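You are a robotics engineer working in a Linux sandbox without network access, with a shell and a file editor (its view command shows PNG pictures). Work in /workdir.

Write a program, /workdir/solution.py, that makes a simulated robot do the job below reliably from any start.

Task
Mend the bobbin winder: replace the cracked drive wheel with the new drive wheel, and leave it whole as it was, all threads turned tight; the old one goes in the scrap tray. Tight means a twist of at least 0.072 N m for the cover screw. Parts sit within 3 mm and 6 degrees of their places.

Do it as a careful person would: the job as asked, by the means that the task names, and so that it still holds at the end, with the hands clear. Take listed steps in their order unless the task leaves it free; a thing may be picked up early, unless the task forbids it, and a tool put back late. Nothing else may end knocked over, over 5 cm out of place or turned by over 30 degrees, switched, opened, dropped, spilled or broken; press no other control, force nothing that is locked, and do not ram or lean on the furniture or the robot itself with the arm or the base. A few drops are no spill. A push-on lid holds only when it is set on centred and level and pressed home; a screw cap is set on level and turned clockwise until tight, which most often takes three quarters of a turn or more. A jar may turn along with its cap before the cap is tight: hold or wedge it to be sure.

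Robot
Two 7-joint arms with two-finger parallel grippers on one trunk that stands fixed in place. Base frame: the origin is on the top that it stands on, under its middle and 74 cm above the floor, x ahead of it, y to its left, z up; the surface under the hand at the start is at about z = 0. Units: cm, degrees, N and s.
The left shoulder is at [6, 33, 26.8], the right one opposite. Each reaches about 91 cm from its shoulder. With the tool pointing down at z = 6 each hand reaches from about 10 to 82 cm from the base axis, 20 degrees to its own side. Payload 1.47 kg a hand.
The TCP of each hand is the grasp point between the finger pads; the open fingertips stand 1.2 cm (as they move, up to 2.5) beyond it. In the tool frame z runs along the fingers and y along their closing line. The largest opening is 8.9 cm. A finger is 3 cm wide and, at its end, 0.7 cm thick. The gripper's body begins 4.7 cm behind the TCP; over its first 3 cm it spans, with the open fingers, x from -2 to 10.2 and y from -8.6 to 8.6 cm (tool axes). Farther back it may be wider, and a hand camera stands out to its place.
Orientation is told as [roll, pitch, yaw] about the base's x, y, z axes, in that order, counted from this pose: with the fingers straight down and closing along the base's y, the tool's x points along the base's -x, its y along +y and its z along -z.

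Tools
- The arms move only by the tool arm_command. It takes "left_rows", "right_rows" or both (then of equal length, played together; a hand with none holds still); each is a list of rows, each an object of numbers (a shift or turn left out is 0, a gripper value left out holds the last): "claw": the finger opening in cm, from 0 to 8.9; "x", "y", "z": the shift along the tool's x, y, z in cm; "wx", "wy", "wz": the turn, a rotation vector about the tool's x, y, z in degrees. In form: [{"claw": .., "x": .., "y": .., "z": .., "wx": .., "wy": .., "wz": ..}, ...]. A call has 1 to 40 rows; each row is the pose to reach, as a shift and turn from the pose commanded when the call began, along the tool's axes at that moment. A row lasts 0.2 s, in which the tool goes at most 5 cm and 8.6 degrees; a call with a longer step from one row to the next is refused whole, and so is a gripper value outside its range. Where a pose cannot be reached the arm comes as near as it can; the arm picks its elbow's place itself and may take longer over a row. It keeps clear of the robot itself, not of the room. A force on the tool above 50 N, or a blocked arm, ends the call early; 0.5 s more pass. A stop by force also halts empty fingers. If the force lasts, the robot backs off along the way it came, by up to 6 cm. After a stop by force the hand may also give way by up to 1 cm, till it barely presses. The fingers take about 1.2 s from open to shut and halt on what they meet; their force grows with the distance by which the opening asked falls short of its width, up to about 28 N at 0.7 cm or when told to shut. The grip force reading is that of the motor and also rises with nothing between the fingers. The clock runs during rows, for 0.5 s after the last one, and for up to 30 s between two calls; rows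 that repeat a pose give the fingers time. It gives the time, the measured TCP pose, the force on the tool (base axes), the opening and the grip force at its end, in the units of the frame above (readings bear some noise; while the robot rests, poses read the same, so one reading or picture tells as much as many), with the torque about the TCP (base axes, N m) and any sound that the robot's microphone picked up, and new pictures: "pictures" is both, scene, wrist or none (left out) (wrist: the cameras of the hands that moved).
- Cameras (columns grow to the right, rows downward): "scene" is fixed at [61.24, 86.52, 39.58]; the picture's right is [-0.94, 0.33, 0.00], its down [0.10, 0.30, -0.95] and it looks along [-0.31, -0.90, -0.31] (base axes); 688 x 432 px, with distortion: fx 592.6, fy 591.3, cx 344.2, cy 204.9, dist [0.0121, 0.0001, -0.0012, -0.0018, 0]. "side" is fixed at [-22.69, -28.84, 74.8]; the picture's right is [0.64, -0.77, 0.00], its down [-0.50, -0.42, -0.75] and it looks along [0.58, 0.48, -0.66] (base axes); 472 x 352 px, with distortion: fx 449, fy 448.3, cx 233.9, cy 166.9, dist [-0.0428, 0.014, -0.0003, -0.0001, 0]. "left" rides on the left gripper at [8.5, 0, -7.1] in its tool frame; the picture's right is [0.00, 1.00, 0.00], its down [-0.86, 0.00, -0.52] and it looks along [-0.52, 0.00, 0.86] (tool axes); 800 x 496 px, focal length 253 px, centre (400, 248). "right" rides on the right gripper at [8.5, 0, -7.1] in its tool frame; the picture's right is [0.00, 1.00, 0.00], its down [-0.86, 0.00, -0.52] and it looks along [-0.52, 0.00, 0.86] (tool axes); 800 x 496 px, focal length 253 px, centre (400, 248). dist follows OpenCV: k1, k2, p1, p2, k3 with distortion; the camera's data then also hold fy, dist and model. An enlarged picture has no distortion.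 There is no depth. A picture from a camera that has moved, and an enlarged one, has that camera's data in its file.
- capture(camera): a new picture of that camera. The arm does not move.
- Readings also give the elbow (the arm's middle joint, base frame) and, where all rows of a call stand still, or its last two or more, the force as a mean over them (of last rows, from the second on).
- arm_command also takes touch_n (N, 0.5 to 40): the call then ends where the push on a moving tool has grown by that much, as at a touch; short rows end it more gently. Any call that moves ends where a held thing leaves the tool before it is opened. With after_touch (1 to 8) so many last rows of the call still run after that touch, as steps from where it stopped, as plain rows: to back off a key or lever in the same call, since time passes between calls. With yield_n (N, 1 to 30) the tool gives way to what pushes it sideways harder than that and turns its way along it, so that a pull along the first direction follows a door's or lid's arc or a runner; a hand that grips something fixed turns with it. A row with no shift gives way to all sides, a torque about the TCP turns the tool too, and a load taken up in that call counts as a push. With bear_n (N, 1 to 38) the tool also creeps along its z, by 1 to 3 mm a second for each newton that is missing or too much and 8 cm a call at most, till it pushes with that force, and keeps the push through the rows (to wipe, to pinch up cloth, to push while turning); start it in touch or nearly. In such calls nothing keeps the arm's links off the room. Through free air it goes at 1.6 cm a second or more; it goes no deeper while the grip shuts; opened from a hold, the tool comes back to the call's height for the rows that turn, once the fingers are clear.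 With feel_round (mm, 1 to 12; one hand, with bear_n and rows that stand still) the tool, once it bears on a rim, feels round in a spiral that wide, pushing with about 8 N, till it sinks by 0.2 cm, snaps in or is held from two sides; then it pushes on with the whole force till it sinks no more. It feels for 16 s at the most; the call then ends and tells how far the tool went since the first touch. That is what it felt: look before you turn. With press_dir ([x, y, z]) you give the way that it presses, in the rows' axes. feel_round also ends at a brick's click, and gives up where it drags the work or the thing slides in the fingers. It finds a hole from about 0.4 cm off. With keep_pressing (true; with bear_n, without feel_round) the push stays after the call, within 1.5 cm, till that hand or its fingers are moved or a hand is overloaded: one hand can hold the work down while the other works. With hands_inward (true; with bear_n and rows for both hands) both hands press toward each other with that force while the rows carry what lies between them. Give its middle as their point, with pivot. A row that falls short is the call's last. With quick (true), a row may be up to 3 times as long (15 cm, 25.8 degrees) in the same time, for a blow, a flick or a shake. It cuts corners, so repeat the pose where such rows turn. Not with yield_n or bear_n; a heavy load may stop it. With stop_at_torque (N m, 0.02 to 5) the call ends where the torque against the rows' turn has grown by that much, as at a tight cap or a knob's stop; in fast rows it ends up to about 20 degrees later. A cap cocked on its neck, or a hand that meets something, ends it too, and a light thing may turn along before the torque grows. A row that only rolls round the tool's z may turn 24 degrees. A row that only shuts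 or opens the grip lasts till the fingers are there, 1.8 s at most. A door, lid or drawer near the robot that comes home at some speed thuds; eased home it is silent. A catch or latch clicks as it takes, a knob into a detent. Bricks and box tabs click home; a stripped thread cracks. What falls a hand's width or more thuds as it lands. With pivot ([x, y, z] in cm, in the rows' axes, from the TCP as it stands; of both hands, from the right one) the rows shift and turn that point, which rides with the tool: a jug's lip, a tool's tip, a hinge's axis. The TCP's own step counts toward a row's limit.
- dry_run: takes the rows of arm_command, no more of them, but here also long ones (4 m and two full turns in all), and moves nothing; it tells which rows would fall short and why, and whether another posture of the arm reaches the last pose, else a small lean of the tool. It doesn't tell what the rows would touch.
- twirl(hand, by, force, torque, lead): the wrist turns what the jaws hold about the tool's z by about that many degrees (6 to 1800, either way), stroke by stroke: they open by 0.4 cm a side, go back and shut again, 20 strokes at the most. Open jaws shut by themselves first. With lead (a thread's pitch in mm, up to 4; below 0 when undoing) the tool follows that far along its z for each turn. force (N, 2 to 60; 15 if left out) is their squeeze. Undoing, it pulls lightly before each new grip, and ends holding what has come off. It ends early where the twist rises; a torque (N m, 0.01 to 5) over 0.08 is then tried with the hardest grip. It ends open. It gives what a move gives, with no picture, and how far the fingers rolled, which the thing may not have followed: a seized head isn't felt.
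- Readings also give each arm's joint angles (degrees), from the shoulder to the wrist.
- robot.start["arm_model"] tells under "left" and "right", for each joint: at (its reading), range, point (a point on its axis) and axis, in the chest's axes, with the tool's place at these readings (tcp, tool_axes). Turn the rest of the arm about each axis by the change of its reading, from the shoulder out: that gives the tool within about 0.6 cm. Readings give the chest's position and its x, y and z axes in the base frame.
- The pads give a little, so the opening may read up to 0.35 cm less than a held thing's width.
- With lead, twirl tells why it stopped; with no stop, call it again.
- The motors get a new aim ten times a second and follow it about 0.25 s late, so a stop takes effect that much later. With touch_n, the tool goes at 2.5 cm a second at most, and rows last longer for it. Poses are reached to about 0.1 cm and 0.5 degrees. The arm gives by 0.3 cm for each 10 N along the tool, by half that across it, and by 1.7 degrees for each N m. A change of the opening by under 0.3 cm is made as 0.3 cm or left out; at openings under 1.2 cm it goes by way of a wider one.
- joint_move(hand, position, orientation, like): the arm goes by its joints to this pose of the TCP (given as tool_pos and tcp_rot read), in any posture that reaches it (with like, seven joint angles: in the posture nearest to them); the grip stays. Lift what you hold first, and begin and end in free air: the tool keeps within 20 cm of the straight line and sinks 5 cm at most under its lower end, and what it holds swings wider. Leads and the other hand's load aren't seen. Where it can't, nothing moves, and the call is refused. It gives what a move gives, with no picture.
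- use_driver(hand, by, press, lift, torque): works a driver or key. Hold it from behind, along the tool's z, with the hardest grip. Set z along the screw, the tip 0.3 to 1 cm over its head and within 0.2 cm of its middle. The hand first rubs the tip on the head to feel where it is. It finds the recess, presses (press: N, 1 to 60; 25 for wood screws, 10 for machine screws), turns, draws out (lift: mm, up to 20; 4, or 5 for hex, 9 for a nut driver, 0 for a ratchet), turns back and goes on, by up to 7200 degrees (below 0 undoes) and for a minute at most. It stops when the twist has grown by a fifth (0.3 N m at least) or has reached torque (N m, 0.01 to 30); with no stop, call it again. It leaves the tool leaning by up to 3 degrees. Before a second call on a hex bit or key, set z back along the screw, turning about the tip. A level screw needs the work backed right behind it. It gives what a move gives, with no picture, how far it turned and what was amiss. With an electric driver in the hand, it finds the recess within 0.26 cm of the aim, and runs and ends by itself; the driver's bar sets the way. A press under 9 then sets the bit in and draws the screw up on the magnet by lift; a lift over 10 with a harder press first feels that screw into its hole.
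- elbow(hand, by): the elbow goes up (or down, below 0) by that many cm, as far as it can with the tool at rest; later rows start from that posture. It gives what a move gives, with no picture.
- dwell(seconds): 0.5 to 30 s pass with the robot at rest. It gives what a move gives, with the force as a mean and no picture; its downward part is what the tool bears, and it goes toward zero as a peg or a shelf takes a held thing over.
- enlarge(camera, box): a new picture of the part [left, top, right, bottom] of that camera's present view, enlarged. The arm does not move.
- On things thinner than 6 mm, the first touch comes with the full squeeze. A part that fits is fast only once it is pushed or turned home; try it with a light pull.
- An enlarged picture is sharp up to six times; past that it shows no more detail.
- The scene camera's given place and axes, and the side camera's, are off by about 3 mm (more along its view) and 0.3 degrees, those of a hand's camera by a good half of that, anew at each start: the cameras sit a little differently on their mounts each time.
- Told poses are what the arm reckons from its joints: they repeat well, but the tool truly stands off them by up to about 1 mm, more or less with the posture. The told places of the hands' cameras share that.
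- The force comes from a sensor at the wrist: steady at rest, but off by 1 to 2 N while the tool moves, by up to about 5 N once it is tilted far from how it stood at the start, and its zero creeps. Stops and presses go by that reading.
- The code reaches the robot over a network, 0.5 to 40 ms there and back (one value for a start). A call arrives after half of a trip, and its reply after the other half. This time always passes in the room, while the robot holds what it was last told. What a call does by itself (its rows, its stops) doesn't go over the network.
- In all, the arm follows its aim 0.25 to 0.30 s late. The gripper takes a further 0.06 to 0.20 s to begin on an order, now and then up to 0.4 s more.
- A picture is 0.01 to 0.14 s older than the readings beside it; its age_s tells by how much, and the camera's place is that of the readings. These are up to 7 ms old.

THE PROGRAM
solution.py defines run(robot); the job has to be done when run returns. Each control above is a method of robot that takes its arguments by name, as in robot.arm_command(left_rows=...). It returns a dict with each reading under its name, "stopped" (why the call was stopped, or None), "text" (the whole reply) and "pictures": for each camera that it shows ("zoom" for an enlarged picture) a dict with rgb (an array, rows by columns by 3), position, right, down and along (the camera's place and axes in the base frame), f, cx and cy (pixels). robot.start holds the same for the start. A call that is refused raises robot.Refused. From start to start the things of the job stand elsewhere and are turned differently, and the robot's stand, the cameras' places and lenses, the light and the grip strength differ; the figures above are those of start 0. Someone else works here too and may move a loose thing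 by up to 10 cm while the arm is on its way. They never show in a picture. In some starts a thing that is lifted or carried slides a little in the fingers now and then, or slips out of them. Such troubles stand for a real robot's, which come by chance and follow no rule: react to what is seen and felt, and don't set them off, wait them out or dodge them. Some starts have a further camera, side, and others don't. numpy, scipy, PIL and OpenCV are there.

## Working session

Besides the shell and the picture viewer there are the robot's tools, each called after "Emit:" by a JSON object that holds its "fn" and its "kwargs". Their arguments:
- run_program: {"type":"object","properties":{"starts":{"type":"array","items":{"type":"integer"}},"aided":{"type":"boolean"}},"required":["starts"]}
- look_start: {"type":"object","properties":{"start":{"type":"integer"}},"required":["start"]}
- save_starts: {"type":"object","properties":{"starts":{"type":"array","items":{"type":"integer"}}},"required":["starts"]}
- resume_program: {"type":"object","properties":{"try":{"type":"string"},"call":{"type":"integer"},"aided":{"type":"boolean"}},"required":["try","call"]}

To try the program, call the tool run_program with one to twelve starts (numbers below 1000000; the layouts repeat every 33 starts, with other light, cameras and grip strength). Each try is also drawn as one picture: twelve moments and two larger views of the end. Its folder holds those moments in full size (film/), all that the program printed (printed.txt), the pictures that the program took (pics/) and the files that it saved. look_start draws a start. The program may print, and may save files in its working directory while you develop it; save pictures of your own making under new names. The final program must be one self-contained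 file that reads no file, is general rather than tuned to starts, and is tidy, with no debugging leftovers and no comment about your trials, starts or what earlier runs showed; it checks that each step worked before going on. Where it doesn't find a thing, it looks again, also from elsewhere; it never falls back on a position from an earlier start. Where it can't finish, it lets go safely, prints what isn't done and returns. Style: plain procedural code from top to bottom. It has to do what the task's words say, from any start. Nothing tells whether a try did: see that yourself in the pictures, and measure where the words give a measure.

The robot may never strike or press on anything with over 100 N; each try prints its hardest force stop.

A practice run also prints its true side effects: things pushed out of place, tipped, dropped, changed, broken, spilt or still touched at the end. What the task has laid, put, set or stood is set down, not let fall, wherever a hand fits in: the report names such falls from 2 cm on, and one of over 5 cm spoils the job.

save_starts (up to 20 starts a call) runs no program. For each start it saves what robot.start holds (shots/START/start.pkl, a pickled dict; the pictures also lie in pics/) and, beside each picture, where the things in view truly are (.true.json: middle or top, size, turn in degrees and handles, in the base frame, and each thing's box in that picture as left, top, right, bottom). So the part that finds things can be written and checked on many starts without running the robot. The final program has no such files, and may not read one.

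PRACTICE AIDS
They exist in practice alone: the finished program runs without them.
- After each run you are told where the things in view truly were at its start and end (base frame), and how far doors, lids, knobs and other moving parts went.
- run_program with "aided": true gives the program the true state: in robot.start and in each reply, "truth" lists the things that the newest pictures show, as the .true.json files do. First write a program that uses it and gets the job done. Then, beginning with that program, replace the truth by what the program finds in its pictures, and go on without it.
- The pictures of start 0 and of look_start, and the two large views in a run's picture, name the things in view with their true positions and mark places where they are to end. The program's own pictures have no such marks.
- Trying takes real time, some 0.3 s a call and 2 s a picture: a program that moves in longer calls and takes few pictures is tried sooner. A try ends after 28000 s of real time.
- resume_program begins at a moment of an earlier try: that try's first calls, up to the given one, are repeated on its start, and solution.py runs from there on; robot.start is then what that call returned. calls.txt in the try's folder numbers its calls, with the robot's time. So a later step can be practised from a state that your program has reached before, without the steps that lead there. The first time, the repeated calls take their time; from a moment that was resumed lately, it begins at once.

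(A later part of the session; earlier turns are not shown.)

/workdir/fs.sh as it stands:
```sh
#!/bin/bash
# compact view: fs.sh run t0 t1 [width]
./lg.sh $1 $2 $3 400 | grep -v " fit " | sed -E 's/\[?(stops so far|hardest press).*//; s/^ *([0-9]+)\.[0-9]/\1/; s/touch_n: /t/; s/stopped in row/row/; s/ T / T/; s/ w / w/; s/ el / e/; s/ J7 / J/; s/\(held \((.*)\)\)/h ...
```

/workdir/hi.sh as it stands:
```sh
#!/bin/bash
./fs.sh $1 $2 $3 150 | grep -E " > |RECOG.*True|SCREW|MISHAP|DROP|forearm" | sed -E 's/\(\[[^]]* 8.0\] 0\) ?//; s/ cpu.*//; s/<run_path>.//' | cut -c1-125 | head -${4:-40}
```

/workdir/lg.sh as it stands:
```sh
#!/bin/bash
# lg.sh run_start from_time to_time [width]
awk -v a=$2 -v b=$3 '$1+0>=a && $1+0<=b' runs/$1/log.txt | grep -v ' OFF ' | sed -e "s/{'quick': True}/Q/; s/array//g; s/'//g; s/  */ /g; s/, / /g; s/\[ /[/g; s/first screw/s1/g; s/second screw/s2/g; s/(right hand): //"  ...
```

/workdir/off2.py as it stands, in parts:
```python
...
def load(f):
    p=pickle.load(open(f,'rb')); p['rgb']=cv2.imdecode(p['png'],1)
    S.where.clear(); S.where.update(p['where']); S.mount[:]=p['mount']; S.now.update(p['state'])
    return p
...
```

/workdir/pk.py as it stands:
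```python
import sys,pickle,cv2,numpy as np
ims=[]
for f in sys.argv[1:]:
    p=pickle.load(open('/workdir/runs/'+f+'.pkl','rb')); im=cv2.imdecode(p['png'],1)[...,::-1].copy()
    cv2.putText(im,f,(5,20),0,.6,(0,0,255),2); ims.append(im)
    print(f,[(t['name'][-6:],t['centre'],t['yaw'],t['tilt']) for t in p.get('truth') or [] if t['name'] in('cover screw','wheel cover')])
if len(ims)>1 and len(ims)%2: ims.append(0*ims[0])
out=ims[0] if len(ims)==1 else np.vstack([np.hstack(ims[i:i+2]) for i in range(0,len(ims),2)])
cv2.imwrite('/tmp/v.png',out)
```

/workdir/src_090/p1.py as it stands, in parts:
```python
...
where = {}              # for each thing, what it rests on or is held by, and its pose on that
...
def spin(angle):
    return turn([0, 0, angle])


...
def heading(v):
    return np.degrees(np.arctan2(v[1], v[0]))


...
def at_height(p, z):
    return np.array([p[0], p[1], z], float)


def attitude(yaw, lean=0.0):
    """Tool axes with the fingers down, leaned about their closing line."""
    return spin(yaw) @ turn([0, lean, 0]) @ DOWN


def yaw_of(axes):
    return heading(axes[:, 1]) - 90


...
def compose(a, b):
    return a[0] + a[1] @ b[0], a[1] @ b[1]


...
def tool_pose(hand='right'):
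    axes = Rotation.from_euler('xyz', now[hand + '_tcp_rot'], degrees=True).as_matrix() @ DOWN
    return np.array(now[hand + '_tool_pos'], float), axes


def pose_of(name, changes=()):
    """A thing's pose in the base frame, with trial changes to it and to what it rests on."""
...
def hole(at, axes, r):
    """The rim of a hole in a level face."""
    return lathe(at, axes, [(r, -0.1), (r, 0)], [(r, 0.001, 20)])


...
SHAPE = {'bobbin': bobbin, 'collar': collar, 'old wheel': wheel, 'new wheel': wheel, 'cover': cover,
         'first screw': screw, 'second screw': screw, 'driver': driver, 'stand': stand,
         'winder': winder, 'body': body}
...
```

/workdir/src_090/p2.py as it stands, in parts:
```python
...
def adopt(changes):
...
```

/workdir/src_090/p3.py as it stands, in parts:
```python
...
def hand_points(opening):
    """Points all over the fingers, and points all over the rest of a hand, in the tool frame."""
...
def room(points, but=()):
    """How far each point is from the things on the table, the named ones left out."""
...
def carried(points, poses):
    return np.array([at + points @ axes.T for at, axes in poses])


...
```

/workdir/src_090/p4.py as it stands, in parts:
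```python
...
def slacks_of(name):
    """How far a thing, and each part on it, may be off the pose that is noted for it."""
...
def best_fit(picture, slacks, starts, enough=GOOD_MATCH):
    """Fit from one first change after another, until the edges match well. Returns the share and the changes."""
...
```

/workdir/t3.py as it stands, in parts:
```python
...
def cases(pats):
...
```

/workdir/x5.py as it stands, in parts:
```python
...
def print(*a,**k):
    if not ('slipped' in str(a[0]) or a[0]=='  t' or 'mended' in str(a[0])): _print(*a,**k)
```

```bash
cd /workdir && cat > t5.py <<'E'
from t3 import *
A=[]
for st in cases(sys.argv[1:]):
    if st['sup']=='collar': continue
    p=load(st['pics'][0]); sup=st['sup']; target='winder' if sup=='cover' else sup
    def top(): return S.compose(S.pose_of(sup),(np.array(st['place']),S.LEVEL))[0]
    R=S.spin(S.yaw_of(S.tool_pose()[1]))
    t0=top()
    sh,c=S.best_fit(p,S.slacks_of(target),S.NUDGES,.8); S.adopt(c); t1=top()
    z=S.pose_of(sup)[0][2]+(2.9 if sup=='cover' else S.STAND_TOP)
    S.SHAPE['hole']=lambda at,axes:[S.hole(at,axes,.311)]
    S.where['hole']='table',S.at_height(t1,z+.002),S.LEVEL
    s2,c=S.best_fit(p,{'hole':(.3,.3,0,0,0,0)},[S.ZERO],.94)
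    a=np.r_[(t1-t0)@R,(c['hole'][:3]@R)[:2]]; A.append(a)
    if sh<.75 or np.abs(a[3:]).max()>.05 or np.abs(a[:3]).max()>.13: print(st['f'][5:],st['t'],sup,st['sl'],round(sh,2),a,round(s2*2,2))
A=np.array(A); print(np.percentile(A,[10,50,90],axis=0))
E
python3 t5.py 080 088 090
```

```text
080_start138 217.0 stand 13 0.86 [-0.13 -0.08 -0.    0.    0.  ] 0.65
080_start142 227.5 stand 13 0.81 [-0.1  -0.16  0.   -0.   -0.01] 0.75
080_start147 220.4 stand 13 0.62 [-0.01 -0.01  0.01 -0.01  0.  ] 0.75
080_start155 189.0 stand 13 0.7 [-0.08 -0.03  0.   -0.   -0.01] 0.8
080_start155 295.6 stand 13 0.68 [ 0.03  0.09 -0.   -0.    0.  ] 0.65
080_start156 199.0 stand 13 0.71 [-0.02 -0.01  0.01 -0.01 -0.01] 0.75
080_start158 221.7 stand 13 0.72 [ 0.04 -0.03  0.01 -0.03 -0.02] 0.85
088_start139 215.6 stand 13 0.87 [-0.15 -0.13  0.    0.01  0.  ] 0.65
088_start140 190.0 stand 13 0.72 [-0.02 -0.02  0.01  0.01 -0.  ] 0.7
088_start140 456.9 cover 11 0.72 [ 0.05  0.   -0.01 -0.01 -0.  ] 1.0
088_start149 200.7 stand 13 0.65 [-0.01 -0.01  0.   -0.05 -0.02] 0.75
088_start149 309.0 stand 13 0.72 [ 0.02 -0.    0.01 -0.01  0.  ] 0.5
088_start154 220.2 stand 13 0.48 [ 0.02 -0.04  0.   -0.05 -0.01] 0.7
088_start154 326.7 stand 13 0.67 [-0.02 -0.    0.   -0.01  0.  ] 0.85
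088_start169 226.9 stand 13 0.67 [-0.02 -0.01  0.01 -0.01  0.01] 0.9
088_start175 196.9 stand 13 0.63 [-0.03 -0.02  0.01 -0.03 -0.01] 0.9
088_start180 192.3 stand 13 0.66 [ 0.03 -0.03  0.   -0.04 -0.01] 0.75
088_start185 191.9 stand 13 0.63 [ 0.02 -0.01  0.   -0.05 -0.02] 0.8
088_start185 308.5 stand 13 0.72 [-0.03 -0.05  0.01 -0.02  0.  ] 0.6
090_start159 288.1 stand 13 0.73 [-0.    0.04  0.   -0.01  0.01] 0.95
090_start159 421.9 cover 14 0.66 [ 0.03 -0.02  0.    0.01 -0.02] 0.9
090_start160 206.6 stand 13 0.6 [ 0.38  0.44  0.01 -0.02 -0.01] 0.6
090_start160 268.6 stand 13 0.86 [ 0.53  0.27  0.01 -0.01 -0.01] 0.85
090_start161 199.2 stand 13 0.7 [-0.   -0.02  0.   -0.03 -0.03] 0.65
090_start161 468.7 cover 14 0.74 [-0.01 -0.01  0.01  0.01 -0.03] 0.75
090_start161 494.8 cover 13 0.68 [-0.15 -0.04 -0.   -0.06  0.07] 0.45
090_start162 298.8 stand 13 0.62 [ 0.01  0.    0.   -0.   -0.01] 0.75
090_start167 197.4 stand 13 0.62 [-0.03 -0.03  0.01 -0.02 -0.01] 0.85
090_start178 463.1 cover 14 0.61 [ 0.06 -0.01  0.    0.    0.02] 0.8
090_start179 296.2 stand 13 0.74 [-0.29 -0.07 -0.01  0.05 -0.01] 0.6
090_start218 224.0 stand 13 0.57 [ 0.01 -0.    0.   -0.01 -0.01] 0.9
090_start251 193.2 stand 13 0.74 [ 0.54 -0.42  0.   -0.01 -0.01] 0.8
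090_start251 403.3 cover -78 0.72 [ 0.14 -0.02  0.   -0.    0.  ] 0.9
090_start251 456.5 stand 13 0.65 [ 0.03  0.01  0.01 -0.03 -0.01] 0.85
[[-0.07 -0.06 -0.01 -0.02 -0.02]
 [-0.   -0.01  0.   -0.   -0.  ]
 [ 0.07  0.03  0.01  0.01  0.01]]
```

```bash
cd /workdir && ./fs.sh 090_start251 1040 1125 230 | cut -c1-230 | grep -v -E "RECOG.*False|STRAYS" | head -70
```

```text
1040 #890 r 4 Q [11.72 3.33 28.01] [0.0 12.2 -98.9] F [0.7 0.4 -1.4] T0.02 w8.84 e55 J-1 
1040 #892 RECOG 228 s1 [10.92 3.62 5.54] True [10.95 3.28 5.92] 78 [] cpu 0.8
1044 #895 r 7 Q [10.21 2.98 14.89] [0.3 -0.9 -149.8] F [0.9 0.4 -0.3] T0.0 w0.0 e56 J49 
1044 #896 RECOG 229 s1 [10.97 3.36 5.54] True [10.97 3.28 5.92] 78 [] cpu 0.8
1046 #898 r 3 Q [10.3 2.85 10.13] [0.1 -1.0 -149.8] F [0.8 0.5 -0.5] T-0.01 w0.0 e56 J49 
1049 #899 r 9 {t4} [10.22 2.9 8.73] [0.0 -0.9 -149.8] F [0.7 0.8 1.0] T0.0 w0.0 e56 J50 row 9 TOUCH 
1049 #900 unreachable [(r 5)] [0.85 -0.53 8.38] -150 (row 3: the arm would meet the robots body; short by 1.1 cm and 0.0 degrees; no clear pos
1049 #901 unreachable [(r 5)] [0.4 1.15 8.38] -150 (row 3: the arm would meet the robots body; short by 1.1 cm and 0.0 degrees; no clear pos
1049 #902 unreachable [(r 5)] [0.25 2.89 8.38] -150 (row 3: the arm would meet the robots body; short by 0.8 cm and 0.0 degrees; no clear pos
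1049 #903 unreachable [(r 5)] [0.4 4.63 8.38] -150 (row 4: the arm would meet the robots body; short by 2.1 cm and 0.0 degrees; no clear pos
1049 #904 unreachable [(r 5)] [1.59 -2.11 8.38] -150 (row 4: the arm would meet the robots body; short by 2.0 cm and 0.0 degrees; no clear pos
1049 #905 unreachable [(r 7)] [0.61 -8.6 8.38] -150 (row 5: the arm would meet the robots body; short by 1.7 cm and 0.0 degrees; another post
1049 #906 unreachable [(r 7)] [-1.24 -6.75 8.38] -150 (row 4: the arm would meet the robots body; short by 1.1 cm and 0.0 degrees; no clear pos
1049 #907 unreachable [(r 7)] [-2.74 -4.61 8.38] -150 (row 3: the arm would meet the robots body; short by 0.4 cm and 0.0 degrees; no clear pos
1049 #908 unreachable [(r 7)] [-3.84 -2.24 8.38] -150 (row 3: the arm would meet the robots body; short by 1.5 cm and 0.0 degrees; no clear pos
1050 #910 r 1 [10.23 3.0 8.69] [0.0 -0.8 -149.8] F [0.6 1.5 2.8] T0.01 w0.0 e57 J50 
1059 #911 r 38 {t15} [-2.69 10.4 8.32] [0.0 -1.0 -149.8] F [1.0 0.4 -0.5] T0.0 w0.0 e54 J85 
1060 #912 r 2 [-2.75 10.41 14.38] [0.0 -0.9 -149.8] F [1.0 0.2 -0.9] T-0.01 w0.0 e56 J75 
1060 #912 > take s1 
1060 #920 > hunt s1 
1069 #923 r 11 Q [11.71 3.29 27.98] [-0.2 11.8 -99.0] F [0.7 0.7 -1.0] T0.02 w8.84 e53 J-19 
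1069 #925 RECOG 235 s1 [11.19 2.78 5.54] True [10.98 2.69 5.92] 78 [] cpu 0.8
1069 #925 > drag s1 
1074 #928 r 6 Q [11.0 2.77 14.84] [-0.3 0.0 -60.0] F [1.1 0.5 -0.4] T-0.01 w0.0 e56 J-48 
1074 #929 RECOG 236 s1 [11. 2.76 5.54] True [10.97 2.68 5.92] 78 [] cpu 0.8
1076 #931 r 3 Q [10.98 2.67 10.06] [-0.1 -0.2 -60.2] F [0.9 0.0 -1.1] T-0.01 w0.0 e56 J-45 
1078 #932 r 9 {t4} [11.05 2.74 8.81] [0.0 -0.2 -60.2] F [1.2 0.1 0.6] T-0.01 w0.0 e56 J-43 row 9 TOUCH 
1078 #933 unreachable [(r 5)] [1.59 -0.7 8.46] -60 (row 3: the arm would meet the robots body; short by 0.9 cm and 0.0 degrees; no clear pos
1078 #934 unreachable [(r 5)] [1.14 0.98 8.46] -60 (row 3: the arm would meet the robots body; short by 1.0 cm and 0.0 degrees; no clear pos
1078 #935 unreachable [(r 5)] [0.99 2.72 8.46] -60 (row 3: the arm would meet the robots body; short by 1.0 cm and 0.0 degrees; no clear pos
1078 #936 unreachable [(r 5)] [1.14 4.46 8.46] -60 (row 3: the arm would meet the robots body; short by 0.4 cm and 0.0 degrees; no clear pos
1078 #937 unreachable [(r 5)] [2.33 -2.28 8.46] -60 (row 3: the arm would meet the robots body; short by 0.4 cm and 0.0 degrees; no clear pos
1078 #938 unreachable [(r 7)] [-2. -4.78 8.46] -60 (row 3: the arm would meet the robots body; short by 0.8 cm and 0.0 degrees; no clear pos
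1079 #940 r 1 [11.05 2.77 8.8] [0.0 -0.1 -60.2] F [1.3 -0.1 2.0] T-0.01 w0.0 e56 J-43 
1081 #941 r 38 {t15} [10.64 3.09 8.77] [-0.2 -0.2 -60.5] F [0.9 -0.6 0.9] T-0.01 w0.0 e56 J-42 row 5 TOUCH 
1082 #942 r 2 [10.53 3.11 14.66] [0.1 0.1 -60.1] F [1.0 0.5 -0.5] T-0.01 w0.0 e56 J-47 
1082 #942 > take s1 
1082 #955 > hunt s1 
1094 #958 r 6 Q [11.66 2.73 28.03] [-0.1 12.1 -99.3] F [0.5 0.8 -0.8] T0.02 w8.76 e53 J-19 
1094 #960 RECOG 248 s1 [10.88 3.82 5.54] True [10.79 2.91 5.92] 78 [] cpu 0.8
1094 #960 > drag s1 
1098 #963 r 4 Q [10.42 2.33 14.87] [0.0 -1.3 -120.2] F [0.9 0.3 -0.6] T0.0 w0.0 e55 J7 
1098 #964 RECOG 249 s1 [10.82 3. 5.54] True [10.81 2.96 5.92] 78 [] cpu 0.8
1100 #966 r 3 Q [10.35 2.32 10.08] [-0.1 -1.2 -120.1] F [1.2 0.3 -0.4] T-0.01 w0.0 e56 J11 
1102 #967 r 9 {t4} [10.46 2.39 8.83] [-0.1 -1.0 -120.1] F [1.1 0.6 0.7] T-0.01 w0.0 e56 J12 row 9 TOUCH 
1102 #968 unreachable [(r 5)] [1. -1.11 8.48] -120 (row 3: the arm would meet the robots body; short by 0.6 cm and 0.0 degrees; no clear pos
1102 #969 unreachable [(r 5)] [0.55 0.57 8.48] -120 (row 4: the arm would meet the robots body; short by 2.1 cm and 0.0 degrees; no clear pos
1102 #970 unreachable [(r 5)] [0.4 2.31 8.48] -120 (row 4: the arm would meet the robots body; short by 2.0 cm and 0.0 degrees; no clear pos
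1102 #971 unreachable [(r 5)] [0.55 4.04 8.48] -120 (row 4: the arm would meet the robots body; short by 1.8 cm and 0.0 degrees; no clear pos
1102 #972 unreachable [(r 5)] [1.74 -2.69 8.48] -120 (row 3: the arm would meet the robots body; short by 0.5 cm and 0.0 degrees; no clear pos
1102 #973 unreachable [(r 5)] [1. 5.73 8.48] -120 (row 4: the arm would meet the robots body; short by 1.2 cm and 0.0 degrees; no clear pos
1102 #974 unreachable [(r 7)] [0.76 -9.18 8.48] -120 (row 4: the arm would meet the robots body; short by 0.8 cm and 0.0 degrees; another post
1102 #975 unreachable [(r 7)] [-1.09 -7.33 8.48] -120 (row 3: the arm would meet the robots body; short by 0.5 cm and 0.0 degrees; another post
1102 #976 unreachable [(r 7)] [-2.59 -5.19 8.48] -120 (row 3: the arm would meet the robots body; short by 0.9 cm and 0.0 degrees; no clear pos
1103 #978 r 1 [10.42 2.41 8.82] [0.0 -0.9 -120.1] F [1.2 0.0 4.3] T-0.03 w0.0 e56 J12 
1112 #979 r 38 {t15} [-1.07 12.0 8.5] [-0.1 -1.1 -120.1] F [1.1 0.0 -0.4] T-0.01 w0.0 e54 J53 
1112 #980 r 2 [-1.1 11.89 13.37] [0.0 -0.7 -119.7] F [1.0 0.4 -0.7] T-0.01 w0.0 e55 J46 
1112 #980 > take s1 
1112 #988 > hunt s1 
1112 #989 unreachable [(r 10)] [11.58 3.1 28. ] -99 (row 1: the arm would meet the other arm; short by 5.1 cm and 6.0 degrees; another posture
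1112 #990 unreachable [(r 10)] [11.58 3.1 28. ] -179 (row 1: the arm would meet the other arm; short by 5.1 cm and 6.0 degrees; another posture
1112 #991 unreachable [(r 13)] [11.58 3.1 28. ] -19 (row 1: the arm would meet the other arm; short by 5.0 cm and 6.0 degrees; another posture
1112 #992 unreachable [(r 16)] [38. -33. 40.] -180 (row 1: the arm would meet the other arm; short by 5.2 cm and 6.0 degrees; another posture
1112 #993 unreachable [(r 9)] [26.57 -8.49 40. ] -130 (row 1: the arm would meet the other arm; short by 5.7 cm and 6.0 degrees; another posture
1112 #994 unreachable [(r 21)] [32.21 -51.35 40. ] -215 (row 1: the arm would meet the other arm; short by 5.1 cm and 6.0 degrees; another posture
1112 #995 unreachable [(r 12)] [49.5 -12.71 40. ] -155 (row 1: the arm would meet the other arm; short by 5.4 cm and 6.0 degrees; another posture
1112 #996 unreachable [(r 8)] [15.32 1.77 40. ] -145 (row 1: the arm would meet the other arm; short by 5.9 cm and 6.0 degrees; another posture
1112 #997 unreachable [(r 15)] [29.64 -28.83 40. ] -170 (row 1: the arm would meet the other arm; short by 5.2 cm and 6.0 degrees; another posture
1112 #997 MISHAP <run_path>.Mishap: the s1 is nowhere to be seen
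1112 #999 truth []
```

```bash
cd /workdir && ./fs.sh 090_start218 695 740 230 | cut -c1-230 | grep -v -E "RECOG.*False|STRAYS" | tail -45
```

```text
699 #495 r 1 Q [14.11 5.52 20.78] [0.2 0.1 -83.7] F [0.0 -0.3 5.6] T0.09 w2.59 e56 J-14 h[14.07 5.61 8.55] 
700 #496 r 1 Q [14.11 5.53 20.78] [0.2 0.1 -87.5] F [0.0 -0.7 5.8] T0.1 w2.59 e56 J-10 h[14.07 5.63 8.55] 
701 #497 r 1 Q [14.11 5.51 20.78] [0.2 0.2 -91.3] F [-0.2 -0.6 5.7] T0.14 w2.59 e56 J-6 h[14.08 5.63 8.55] 
701 #498 r 1 Q [14.14 5.51 20.78] [0.1 0.3 -88.6] F [-0.3 -0.3 5.8] T-0.03 w2.59 e56 J-9 h[14.08 5.65 8.55] 
703 #499 r 4 [14.12 5.43 20.97] [0.1 0.1 -88.5] F [-0.1 0.8 0.1] T-0.01 w2.59 e56 J-9 h[14.06 5.53 8.74] 
706 #500 r 12 {t6} [14.06 5.44 24.45] [0.2 0.1 -88.4] F [0.2 0.4 -0.6] T-0.01 w2.59 e56 J-9 h[14.02 5.54 12.22] 
706 #500 STEP driver tighten (s2,)
707 #503 r 6 Q [12.84 14.24 24.58] [0.0 -0.1 -99.9] F [0.0 0.7 0.1] T-0.02 w2.59 e56 J2 h[12.77 14.31 12.35] 
707 #504 measured winder True [13.48 9.82 0.07] -82.4 [8.8 8.8] []
709 #505 elbow [6.69 -27.41 56.0]
709 #507 unreachable [(r 11)] [12.96 14.15 22.28] -60 (row 11: the arm would meet the other arm; short by 1.0 cm and 0.0 degrees; no clear postu
709 #507 MISHAP <run_path>.Mishap: the right hand cannot get there
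709 #509 truth []
710 #510 r 1 {t10} [12.84 14.16 25.02] [0.1 -0.1 -99.9] F [-0.1 0.4 -0.3] T-0.01 w2.59 e56 J2 h[12.74 14.11 12.81] 
710 #511 elbow [6.71 -27.51 56.0]
711 #515 r 1 Q [12.98 14.02 24.55] [0.4 0.8 -79.9] F [0.1 0.1 -0.7] T-0.01 w2.59 e56 J-18 h[12.94 14.14 12.34] 
711 #516 measured winder True [13.57 9.76 0.06] -82.4 [8.8 8.8] []
712 #517 elbow [6.79 -27.77 56.1]
712 #519 unreachable [(r 11)] [13.06 14.11 22.3 ] -40 (row 9: the arm would meet the other arm; short by 0.6 cm and 1.0 degrees; no clear postur
712 #519 MISHAP <run_path>.Mishap: the right hand cannot get there
712 #521 truth []
713 #522 r 1 {t10} [12.98 14.03 25.01] [0.5 0.7 -80.0] F [-0.1 0.5 -0.5] T-0.01 w2.59 e56 J-18 h[12.98 14.16 12.77] 
714 #523 elbow [6.81 -27.89 56.1]
717 #528 r 9 Q [12.99 14.08 24.6] [0.3 0.6 -120.1] F [0.2 0.5 -0.3] T0.0 w2.59 e56 J22 h[13.03 14.18 12.36] 
717 #529 measured winder True [13.46 9.85 0.06] -82.6 [8.8 8.8] []
718 #530 elbow [6.7 -27.7 56.09]
720 #533 r 10 Q [12.9 14.13 22.28] [0.3 0.6 -80.0] F [0.2 0.5 -0.1] T-0.02 w2.56 e56 J-18 h[12.87 14.2  10.09] 
723 #534 r 10 {t4} [12.93 14.14 20.92] [0.3 0.5 -80.0] F [0.0 0.3 0.8] T-0.01 w2.56 e56 J-18 h[12.9  14.19 8.73] row 10 TOUCH 
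724 #535 r 1 Q [12.93 14.25 20.93] [0.2 0.4 -90.1] F [-0.5 -1.2 8.3] T-0.01 w2.56 e56 J-8 h[12.89 14.29 8.74] 
724 #536 r 1 Q [12.93 14.26 20.92] [0.2 0.5 -100.2] F [0.0 -0.9 8.1] T-0.01 w2.56 e56 J2 h[12.9  14.32 8.73] 
725 #537 r 1 Q [12.93 14.27 20.91] [0.2 0.5 -110.1] F [-0.3 -0.8 7.9] T0.0 w2.56 e56 J12 h[12.91 14.34 8.72] 
726 #538 r 1 Q [12.93 14.27 20.91] [0.2 0.6 -120.0] F [0.1 -1.0 8.1] T0.0 w2.56 e56 J22 h[12.93 14.36 8.72] 
726 #539 r 1 Q [12.91 14.28 20.92] [0.3 0.7 -129.9] F [0.1 -1.1 8.2] T0.0 w2.56 e56 J32 h[12.96 14.37 8.73] 
727 #540 r 1 Q [12.91 14.28 20.93] [0.3 0.8 -139.9] F [0.1 -1.1 8.0] T0.0 w2.56 e56 J42 h[12.99 14.37 8.74] 
728 #541 r 1 Q [12.85 14.27 20.93] [0.4 1.0 -150.0] F [0.7 -1.0 7.9] T-0.03 w2.56 e56 J53 h[12.99 14.35 8.74] 
729 #542 r 1 Q [12.87 14.26 20.81] [0.1 1.1 -160.0] F [0.7 -0.8 6.9] T0.01 w2.56 e56 J63 h[13.02 14.38 8.62] 
729 #543 r 1 Q [12.9 14.28 20.81] [0.2 1.0 -169.9] F [0.9 -0.8 6.6] T0.1 w2.56 e56 J73 h[13.05 14.35 8.62] 
730 #544 r 1 Q [12.91 14.3 20.81] [0.3 0.9 -173.8] F [1.9 0.0 6.2] T0.13 w2.56 e56 J76 h[13.05 14.33 8.62] 
731 #545 r 1 Q [12.86 14.3 20.81] [0.3 1.0 -171.1] F [0.7 -0.6 6.7] T-0.03 w2.56 e56 J74 h[13.02 14.34 8.62] 
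732 #546 r 4 [12.83 14.23 20.86] [0.2 0.8 -170.8] F [1.4 2.2 -0.5] T0.0 w2.56 e56 J73 h[12.94 14.29 8.67] 
735 #547 r 12 {t6} [12.77 14.26 24.38] [0.3 0.6 -170.9] F [0.0 0.5 -0.2] T-0.01 w2.56 e56 J73 h[12.84 14.29 12.19] 
735 #547 STEP driver seat ()
738 #550 r 12 Q [37.74 -24.02 20.21] [0.2 0.7 -175.1] F [-0.4 0.7 0.6] T-0.01 w2.56 e54 J28 h[37.84 -23.97 8.02] 
738 #551 measured stand True [37.91 -23.98 0.08] -85.3 [8.8 8.8] []
739 #553 r 1 Q [37.86 -24.07 18.7] [0.3 0.6 -175.1] F [0.2 0.6 0.0] T-0.02 w2.56 e54 J28 h[37.94 -24.04 6.51] 
```

```bash
cd /workdir && ./hi.sh 090_start162 60 200 40; ./fs.sh 090_start162 478 510 200 | cut -c1-200 | grep -v -E "RECOG.*False|STRAYS|elbow" | head -24
```

```text
75 #73 MISHAP Mishap: the collar slipped out of the fingers
84 #82 > take collar 
84 #84 RECOG 13 collar [45.03 -24.27 0. ] True [45.04 -24.35 0.41] 180 []
89 #88 RECOG 14 collar [45.04 -24.35 -0.02] True [45.1 -24.42 0.51] 180 []
96 #95 > park collar -160
117 #105 > take collar 
117 #107 RECOG 16 collar [29.85 4.27 0. ] True [29.82 3.86 1.51] 90 []
121 #111 RECOG 17 collar [29.82 3.87 -0. ] True [29.83 3.86 1.51] 90 []
122 #115 RECOG 18 collar [29.84 3.85 -0. ] True [29.83 3.79 1.51] 90 []
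124 #119 RECOG 19 collar [29.82 3.79 -0.01] True [29.83 3.87 1.51] 90 []
125 #123 RECOG 20 collar [29.83 3.87 -0.01] True [29.82 3.8 1.5 ] 90 []
127 #127 RECOG 21 collar [29.82 3.81 -0.01] True [29.84 3.85 1.5 ] 90 []
127 #127 MISHAP Mishap: cannot get a good look at the collar
132 #132 > take collar 
133 #136 RECOG 22 collar [29.85 3.84 -0.01] True [29.83 3.87 1.5 ] 90 []
141 #143 > park collar 90
151 #150 > take collar 
151 #152 RECOG 24 collar [33.54 -33.64 0. ] True [33.4 -34.2 1.51] 90 []
154 #156 RECOG 25 collar [33.4 -34.19 -0. ] True [33.31 -34.25 1.38] 90 []
159 #160 RECOG 26 collar [33.31 -34.26 -0.13] True [33.47 -34.23 1.38] 90 []
166 #167 > park collar -90
182 #176 > take collar 
182 #178 RECOG 28 collar [43.59 -17.57 0. ] True [43.57 -17.59 0.43] 0 []
479 #413 r 14 Q [39.51 -13.23 5.88] [0.0 -12.1 139.7] F [-0.2 0.2 -0.1] T0.02 w1.76 e55 J54 h[39.56 -13.37 2.06] 
482 #415 r 11 {t3} [39.46 -13.15 3.85] [0.1 -12.1 139.8] F [0.0 0.0 0.7] T0.02 w1.76 e55 J54 h[39.51 -13.3  0.03] row 10 TOUCH 
483 #416 r 1 [39.46 -13.15 3.85] [0.1 -12.1 139.8] F [0.1 0.2 0.1] T0.03 w3.36 e55 J54 
484 #417 r 2 [40.31 -13.91 9.21] [0.1 -12.1 139.7] F [0.3 0.2 0.6] T0.04 w3.36 e56 J54 
484 #418 > take new wheel 
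486 #421 r 4 Q [39.54 -13.27 11.63] [-0.2 -0.2 160.2] F [0.4 0.5 0.2] T0.02 w3.36 e56 J48 
486 #422 measured new wheel True [39.57 -13.27 0.02] 139.8 [4.9 4.9] []
487 #424 r 1 Q [39.51 -13.27 7.68] [0.2 -0.1 160.1] F [-0.3 -0.5 0.2] T0.02 w3.36 e56 J51 
488 #426 r 1 [39.54 -13.31 5.19] [-0.1 0.0 159.8] F [-0.3 -0.1 -0.2] T0.0 w3.36 e56 J52 
489 #427 r 4 {t5} [39.52 -13.33 5.0] [-0.1 0.0 159.7] F [0.0 0.1 -0.2] T0.01 w3.36 e56 J53 row 3 TOUCH 
489 #427 MISHAP <run_path>.Mishap: the fingers do not get down round the new wheel
489 #429 truth []
490 #430 r 1 [39.52 -13.24 4.97] [-0.1 0.1 159.8] F [-0.5 0.0 0.0] T0.03 w6.36 e56 J53 
493 #431 r 2 {t10} [39.61 -13.25 10.04] [-0.1 0.1 159.8] F [0.1 -0.1 -0.5] T0.0 w6.36 e56 J50 
494 #432 > take new wheel 
495 #436 r 6 Q [39.52 -13.2 11.59] [0.0 0.1 120.1] F [-0.2 -0.5 0.4] T0.01 w3.36 e56 J88 
495 #437 measured new wheel True [39.46 -13.33 0.02] 139.8 [4.9 4.9] []
496 #439 r 1 Q [39.43 -13.32 7.7] [0.1 0.1 120.1] F [-0.4 0.3 -0.2] T0.0 w3.36 e56 J91 
497 #441 r 1 [39.55 -13.38 5.24] [0.0 0.1 120.1] F [0.1 -0.5 0.0] T0.02 w3.36 e56 J93 
499 #442 r 4 {t5} [39.5 -13.36 3.6] [0.0 0.1 120.1] F [0.1 0.3 -0.5] T0.01 w3.36 e55 J95 
500 #443 r 1 [39.51 -13.36 3.61] [0.0 0.1 120.1] F [-0.1 -0.3 0.5] T0.01 w1.76 e55 J95 
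502 #444 r 6 {t12} [39.46 -13.35 5.84] [0.0 0.1 120.1] F [-0.1 -0.1 -0.8] T0.02 w1.76 e56 J92 h[39.41 -13.32 2.25] 
505 #448 r 12 Q [17.25 -0.65 18.64] [-0.1 0.4 -72.9] F [0.2 0.0 -0.2] T0.0 w1.76 e56 J-44 h[17.28 -0.67 15.05] 
505 #449 measured winder True [16.52 1.82 0.03] -47.7 [4.9 4.9] []
```

```bash
cd /workdir && grep -E "search leaflet" runs/090_start162/log.txt | cut -c1-150; ls runs/090_start162 | grep -E "wheel|wide" | grep pkl | tr '\n' ' '; ls shots | tr '\n' ' '; python3 - <<'E'
import json,glob
f=glob.glob('/workdir/shots/30/pics/*scene*.true.json')
for t in json.load(open(f[0])) if f else []:
    print(str(t)[:200])
E
```

```text
   6.6 #9   search leaflet 004_wide 0.76 [41. 15.  0.] -99
001_wide.pkl 002_wide.pkl 003_wide.pkl 004_wide.pkl 012_wide.pkl 015_wide.pkl 023_wide.pkl 027_wide.pkl 047_wide.pkl 048_old_wheel.pkl 049_new_wheel.pkl 050_new_wheel.pkl 051_new_wheel.pkl 052_new_wheel.pkl 054_new_wheel.pkl 055_new_wheel.pkl 0 1 10 11 12 13 14 15 16 18 2 20 21 22 23 24 25 26 27 28 29 3 30 31 32 4 5 50 6 7 8 9 time_s
things
```

```bash
cd /workdir && ./fs.sh 090_start162 452 479 200 | cut -c1-200 | grep -v -E "RECOG.*False|STRAYS|elbow" | head -24; cat > t1.py <<'E'
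from off2 import *
import json
f=glob.glob('/workdir/shots/30/pics/*scene*.true.json')
for t in json.load(open(f[0]))['things']: print(str(t)[:170])
p=load('runs/090_start162/052_new_wheel.pkl')
for n in S.where: print(n, S.pose_of(n)[0], round(S.heading(S.pose_of(n)[1][:,0])))
pose=(np.array([39.52,-13.33,5.0]),S.attitude(159.7))
tips,body=(S.carried(pt,[pose]) for pt in S.hand_points(3.36))
print({n:round(float(S.room(body,[m for m in S.where if m!=n]).min()),2) for n in S.where if n in S.BULK})
E
python3 t1.py; python3 pk.py 090_start162/002_wide 090_start162/052_new_wheel
```

```text
452 #369 r 17 {t12} [16.58 1.76 15.87] [0.0 0.0 -72.8] F [-0.1 -0.4 -0.2] T0.01 w1.68 e56 J-43 h[16.53 1.69 12.23] 
455 #372 r 8 Q [25.91 25.16 18.02] [0.1 -0.1 -99.8] F [0.2 -0.3 -0.7] T0.01 w1.68 e49 J1 h[25.84 25.11 14.38] 
455 #373 search tray 047_wide 0.66 [26.15 25.47 0. ] 102
456 #375 r 2 Q [26.14 25.43 6.26] [0.0 -0.1 -99.9] F [-0.2 0.0 -0.6] T0.0 w1.68 e45 J3 h[26.07 25.39 2.62] 
459 #377 r 11 {t3} [26.22 25.47 4.57] [0.0 0.0 -99.9] F [0.1 -0.1 0.0] T0.01 w1.68 e45 J3 h[26.15 25.43 0.93] row 9 TOUCH 
460 #378 r 1 [26.25 25.57 4.57] [0.0 0.0 -99.9] F [0.3 0.0 0.1] T0.02 w3.4 e45 J3 
461 #379 r 2 [26.19 25.47 10.07] [0.0 0.0 -99.9] F [0.2 0.4 -0.1] T0.01 w3.4 e47 J2 
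461 #380 STEP new wheel seat ()
461 #380 > take new wheel 
461 #381 unreachable [(r 15)] [2.4 -14.8 3.6] -80 (row 15: the arm would meet the robots body; short by 1.6 cm and 0.0 degrees; another pos
461 #382 unreachable [(r 15)] [2.4 -14.8 3.6] -60 (row 15: the arm would meet the robots body; short by 1.6 cm and 0.0 degrees; another pos
461 #383 unreachable [(r 15)] [2.4 -14.8 3.6] -100 (row 15: the arm would meet the robots body; short by 1.6 cm and 0.0 degrees; another pos
461 #384 unreachable [(r 15)] [2.4 -14.8 3.6] -40 (row 15: the arm would meet the robots body; short by 1.6 cm and 0.0 degrees; another pos
461 #385 unreachable [(r 15)] [2.4 -14.8 3.6] -120 (row 15: the arm would meet the robots body; short by 1.6 cm and 0.0 degrees; another pos
461 #386 unreachable [(r 15)] [2.4 -14.8 3.6] -20 (row 15: the arm would meet the robots body; short by 1.6 cm and 0.0 degrees; another pos
461 #387 unreachable [(r 15)] [2.4 -14.8 3.6] -140 (row 15: the arm would meet the robots body; short by 1.6 cm and 0.0 degrees; another pos
461 #388 unreachable [(r 15)] [2.4 -14.8 3.6] 0 (row 15: the arm would meet the robots body; short by 1.6 cm and 0.0 degrees; another pos
461 #389 unreachable [(r 15)] [2.4 -14.8 3.6] -160 (row 15: the arm would meet the robots body; short by 1.6 cm and 0.0 degrees; another pos
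461 #390 unreachable [(r 15)] [2.4 -14.8 3.6] 20 (row 15: the arm would meet the robots body; short by 1.6 cm and 0.0 degrees; another pos
461 #391 unreachable [(r 15)] [2.4 -14.8 3.6] -180 (row 15: the arm would meet the robots body; short by 1.6 cm and 0.0 degrees; another pos
461 #392 unreachable [(r 15)] [2.4 -14.8 3.6] 40 (row 15: the arm would meet the robots body; short by 1.6 cm and 0.0 degrees; another pos
461 #393 unreachable [(r 15)] [2.4 -14.8 3.6] -200 (row 15: the arm would meet the robots body; short by 1.6 cm and 0.0 degrees; another pos
461 #394 unreachable [(r 15)] [2.4 -14.8 3.6] 60 (row 15: the arm would meet the robots body; short by 1.6 cm and 0.0 degrees; another pos
461 #395 unreachable [(r 16)] [2.4 -14.8 3.6] -220 (row 16: the arm would meet the robots body; short by 1.5 cm and 0.0 degrees; another pos
{'name': 'bobbin winder', 'centre': [18.7, -0.3, 5.5], 'size': [20.0, 12.0, 11.0], 'yaw': -48.0, 'tilt': 0, 'foot_top_z': [0.0, 11.0], 'box': [331, 210, 435, 284]}
{'name': 'new drive wheel', 'centre': [2.3, -14.5, 1.1], 'size': [4.4, 4.4, 2.1], 'yaw': -156.0, 'tilt': 0, 'foot_top_z': [0.0, 2.1], 'box': [354, 343, 382, 370]}
{'name': 'wheel cover', 'centre': [16.7, 1.9, 6.9], 'size': [10.8, 5.8, 2.9], 'yaw': -48.0, 'tilt': 0, 'foot_top_z': [5.5, 8.4], 'box': [341, 212, 404, 253]}
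{'name': 'bobbin', 'centre': [16.7, 1.9, 10.0], 'size': [2.6, 2.4, 1.1], 'yaw': -48.0, 'tilt': 0, 'foot_top_z': [9.4, 10.5], 'box': [366, 213, 380, 227]}
{'name': 'bobbin collar', 'centre': [16.7, 1.9, 9.0], 'size': [3.0, 2.9, 0.9], 'yaw': -48.0, 'tilt': 0, 'foot_top_z': [8.5, 9.4], 'box': [364, 219, 381, 231]}
{'name': 'scrap', 'top': [26.2, 25.3, 0.4], 'size': [10.4, 8.4], 'yaw': -79.0}
{'name': 'cross screwdriver', 'centre': [31.4, -19.7, 7.8], 'size': [2.6, 2.6, 14.6], 'yaw': -85.0, 'tilt': 1, 'foot_top_z': [0.5, 15.1]}
{'name': 'leaflet', 'centre': [49.9, 12.7, 13.3], 'size': [42.0, 19.3, 26.5], 'yaw': -100.0, 'tilt': 0, 'foot_top_z': [0.0, 26.5], 'box': [370, 26, 534, 216]}
{'name': 'scrap tray', 'centre': [26.2, 25.3, 1.1], 'size': [11.0, 9.0, 2.2], 'yaw': -79.0, 'tilt': 0, 'foot_top_z': [0.0, 2.2], 'box': [309, 156, 368, 197]}
winder [16.56  1.76  0.01] -48
tray [26.15 25.47  0.  ] 102
stand [ 31.18 -19.74   0.02] -85
new wheel [ 39.57 -13.27   0.02] 140
leaflet [41. 15.  0.] -99
wall [63.35 32.72  0.  ] -88
driver [ 31.18 -19.74   0.52] -85
body [16.56  1.76  0.01] -48
old wheel [26.15 25.43  0.4 ] -100
cover [ 46.63 -21.15   0.  ] -160
collar [30.46  3.84  0.  ] -140
bobbin [28.61 10.76  0.  ] -120
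first screw [ 30.65 -13.77   4.93] -85
second screw [ 30.88 -16.26   4.92] -85
{'winder': 8.06, 'tray': 28.78, 'stand': 5.7, 'new wheel': 7.58, 'leaflet': 0.97, 'wall': 13.96, 'driver': 2.72, 'body': 9.38, 'old wheel': 32.05, 'cover': 6.8, 'collar': 12.5, 'bobbin': 19.06, 'first screw': 5.36, 'second screw': 4.78}
090_start162/002_wide []
090_start162/052_new_wheel []
```

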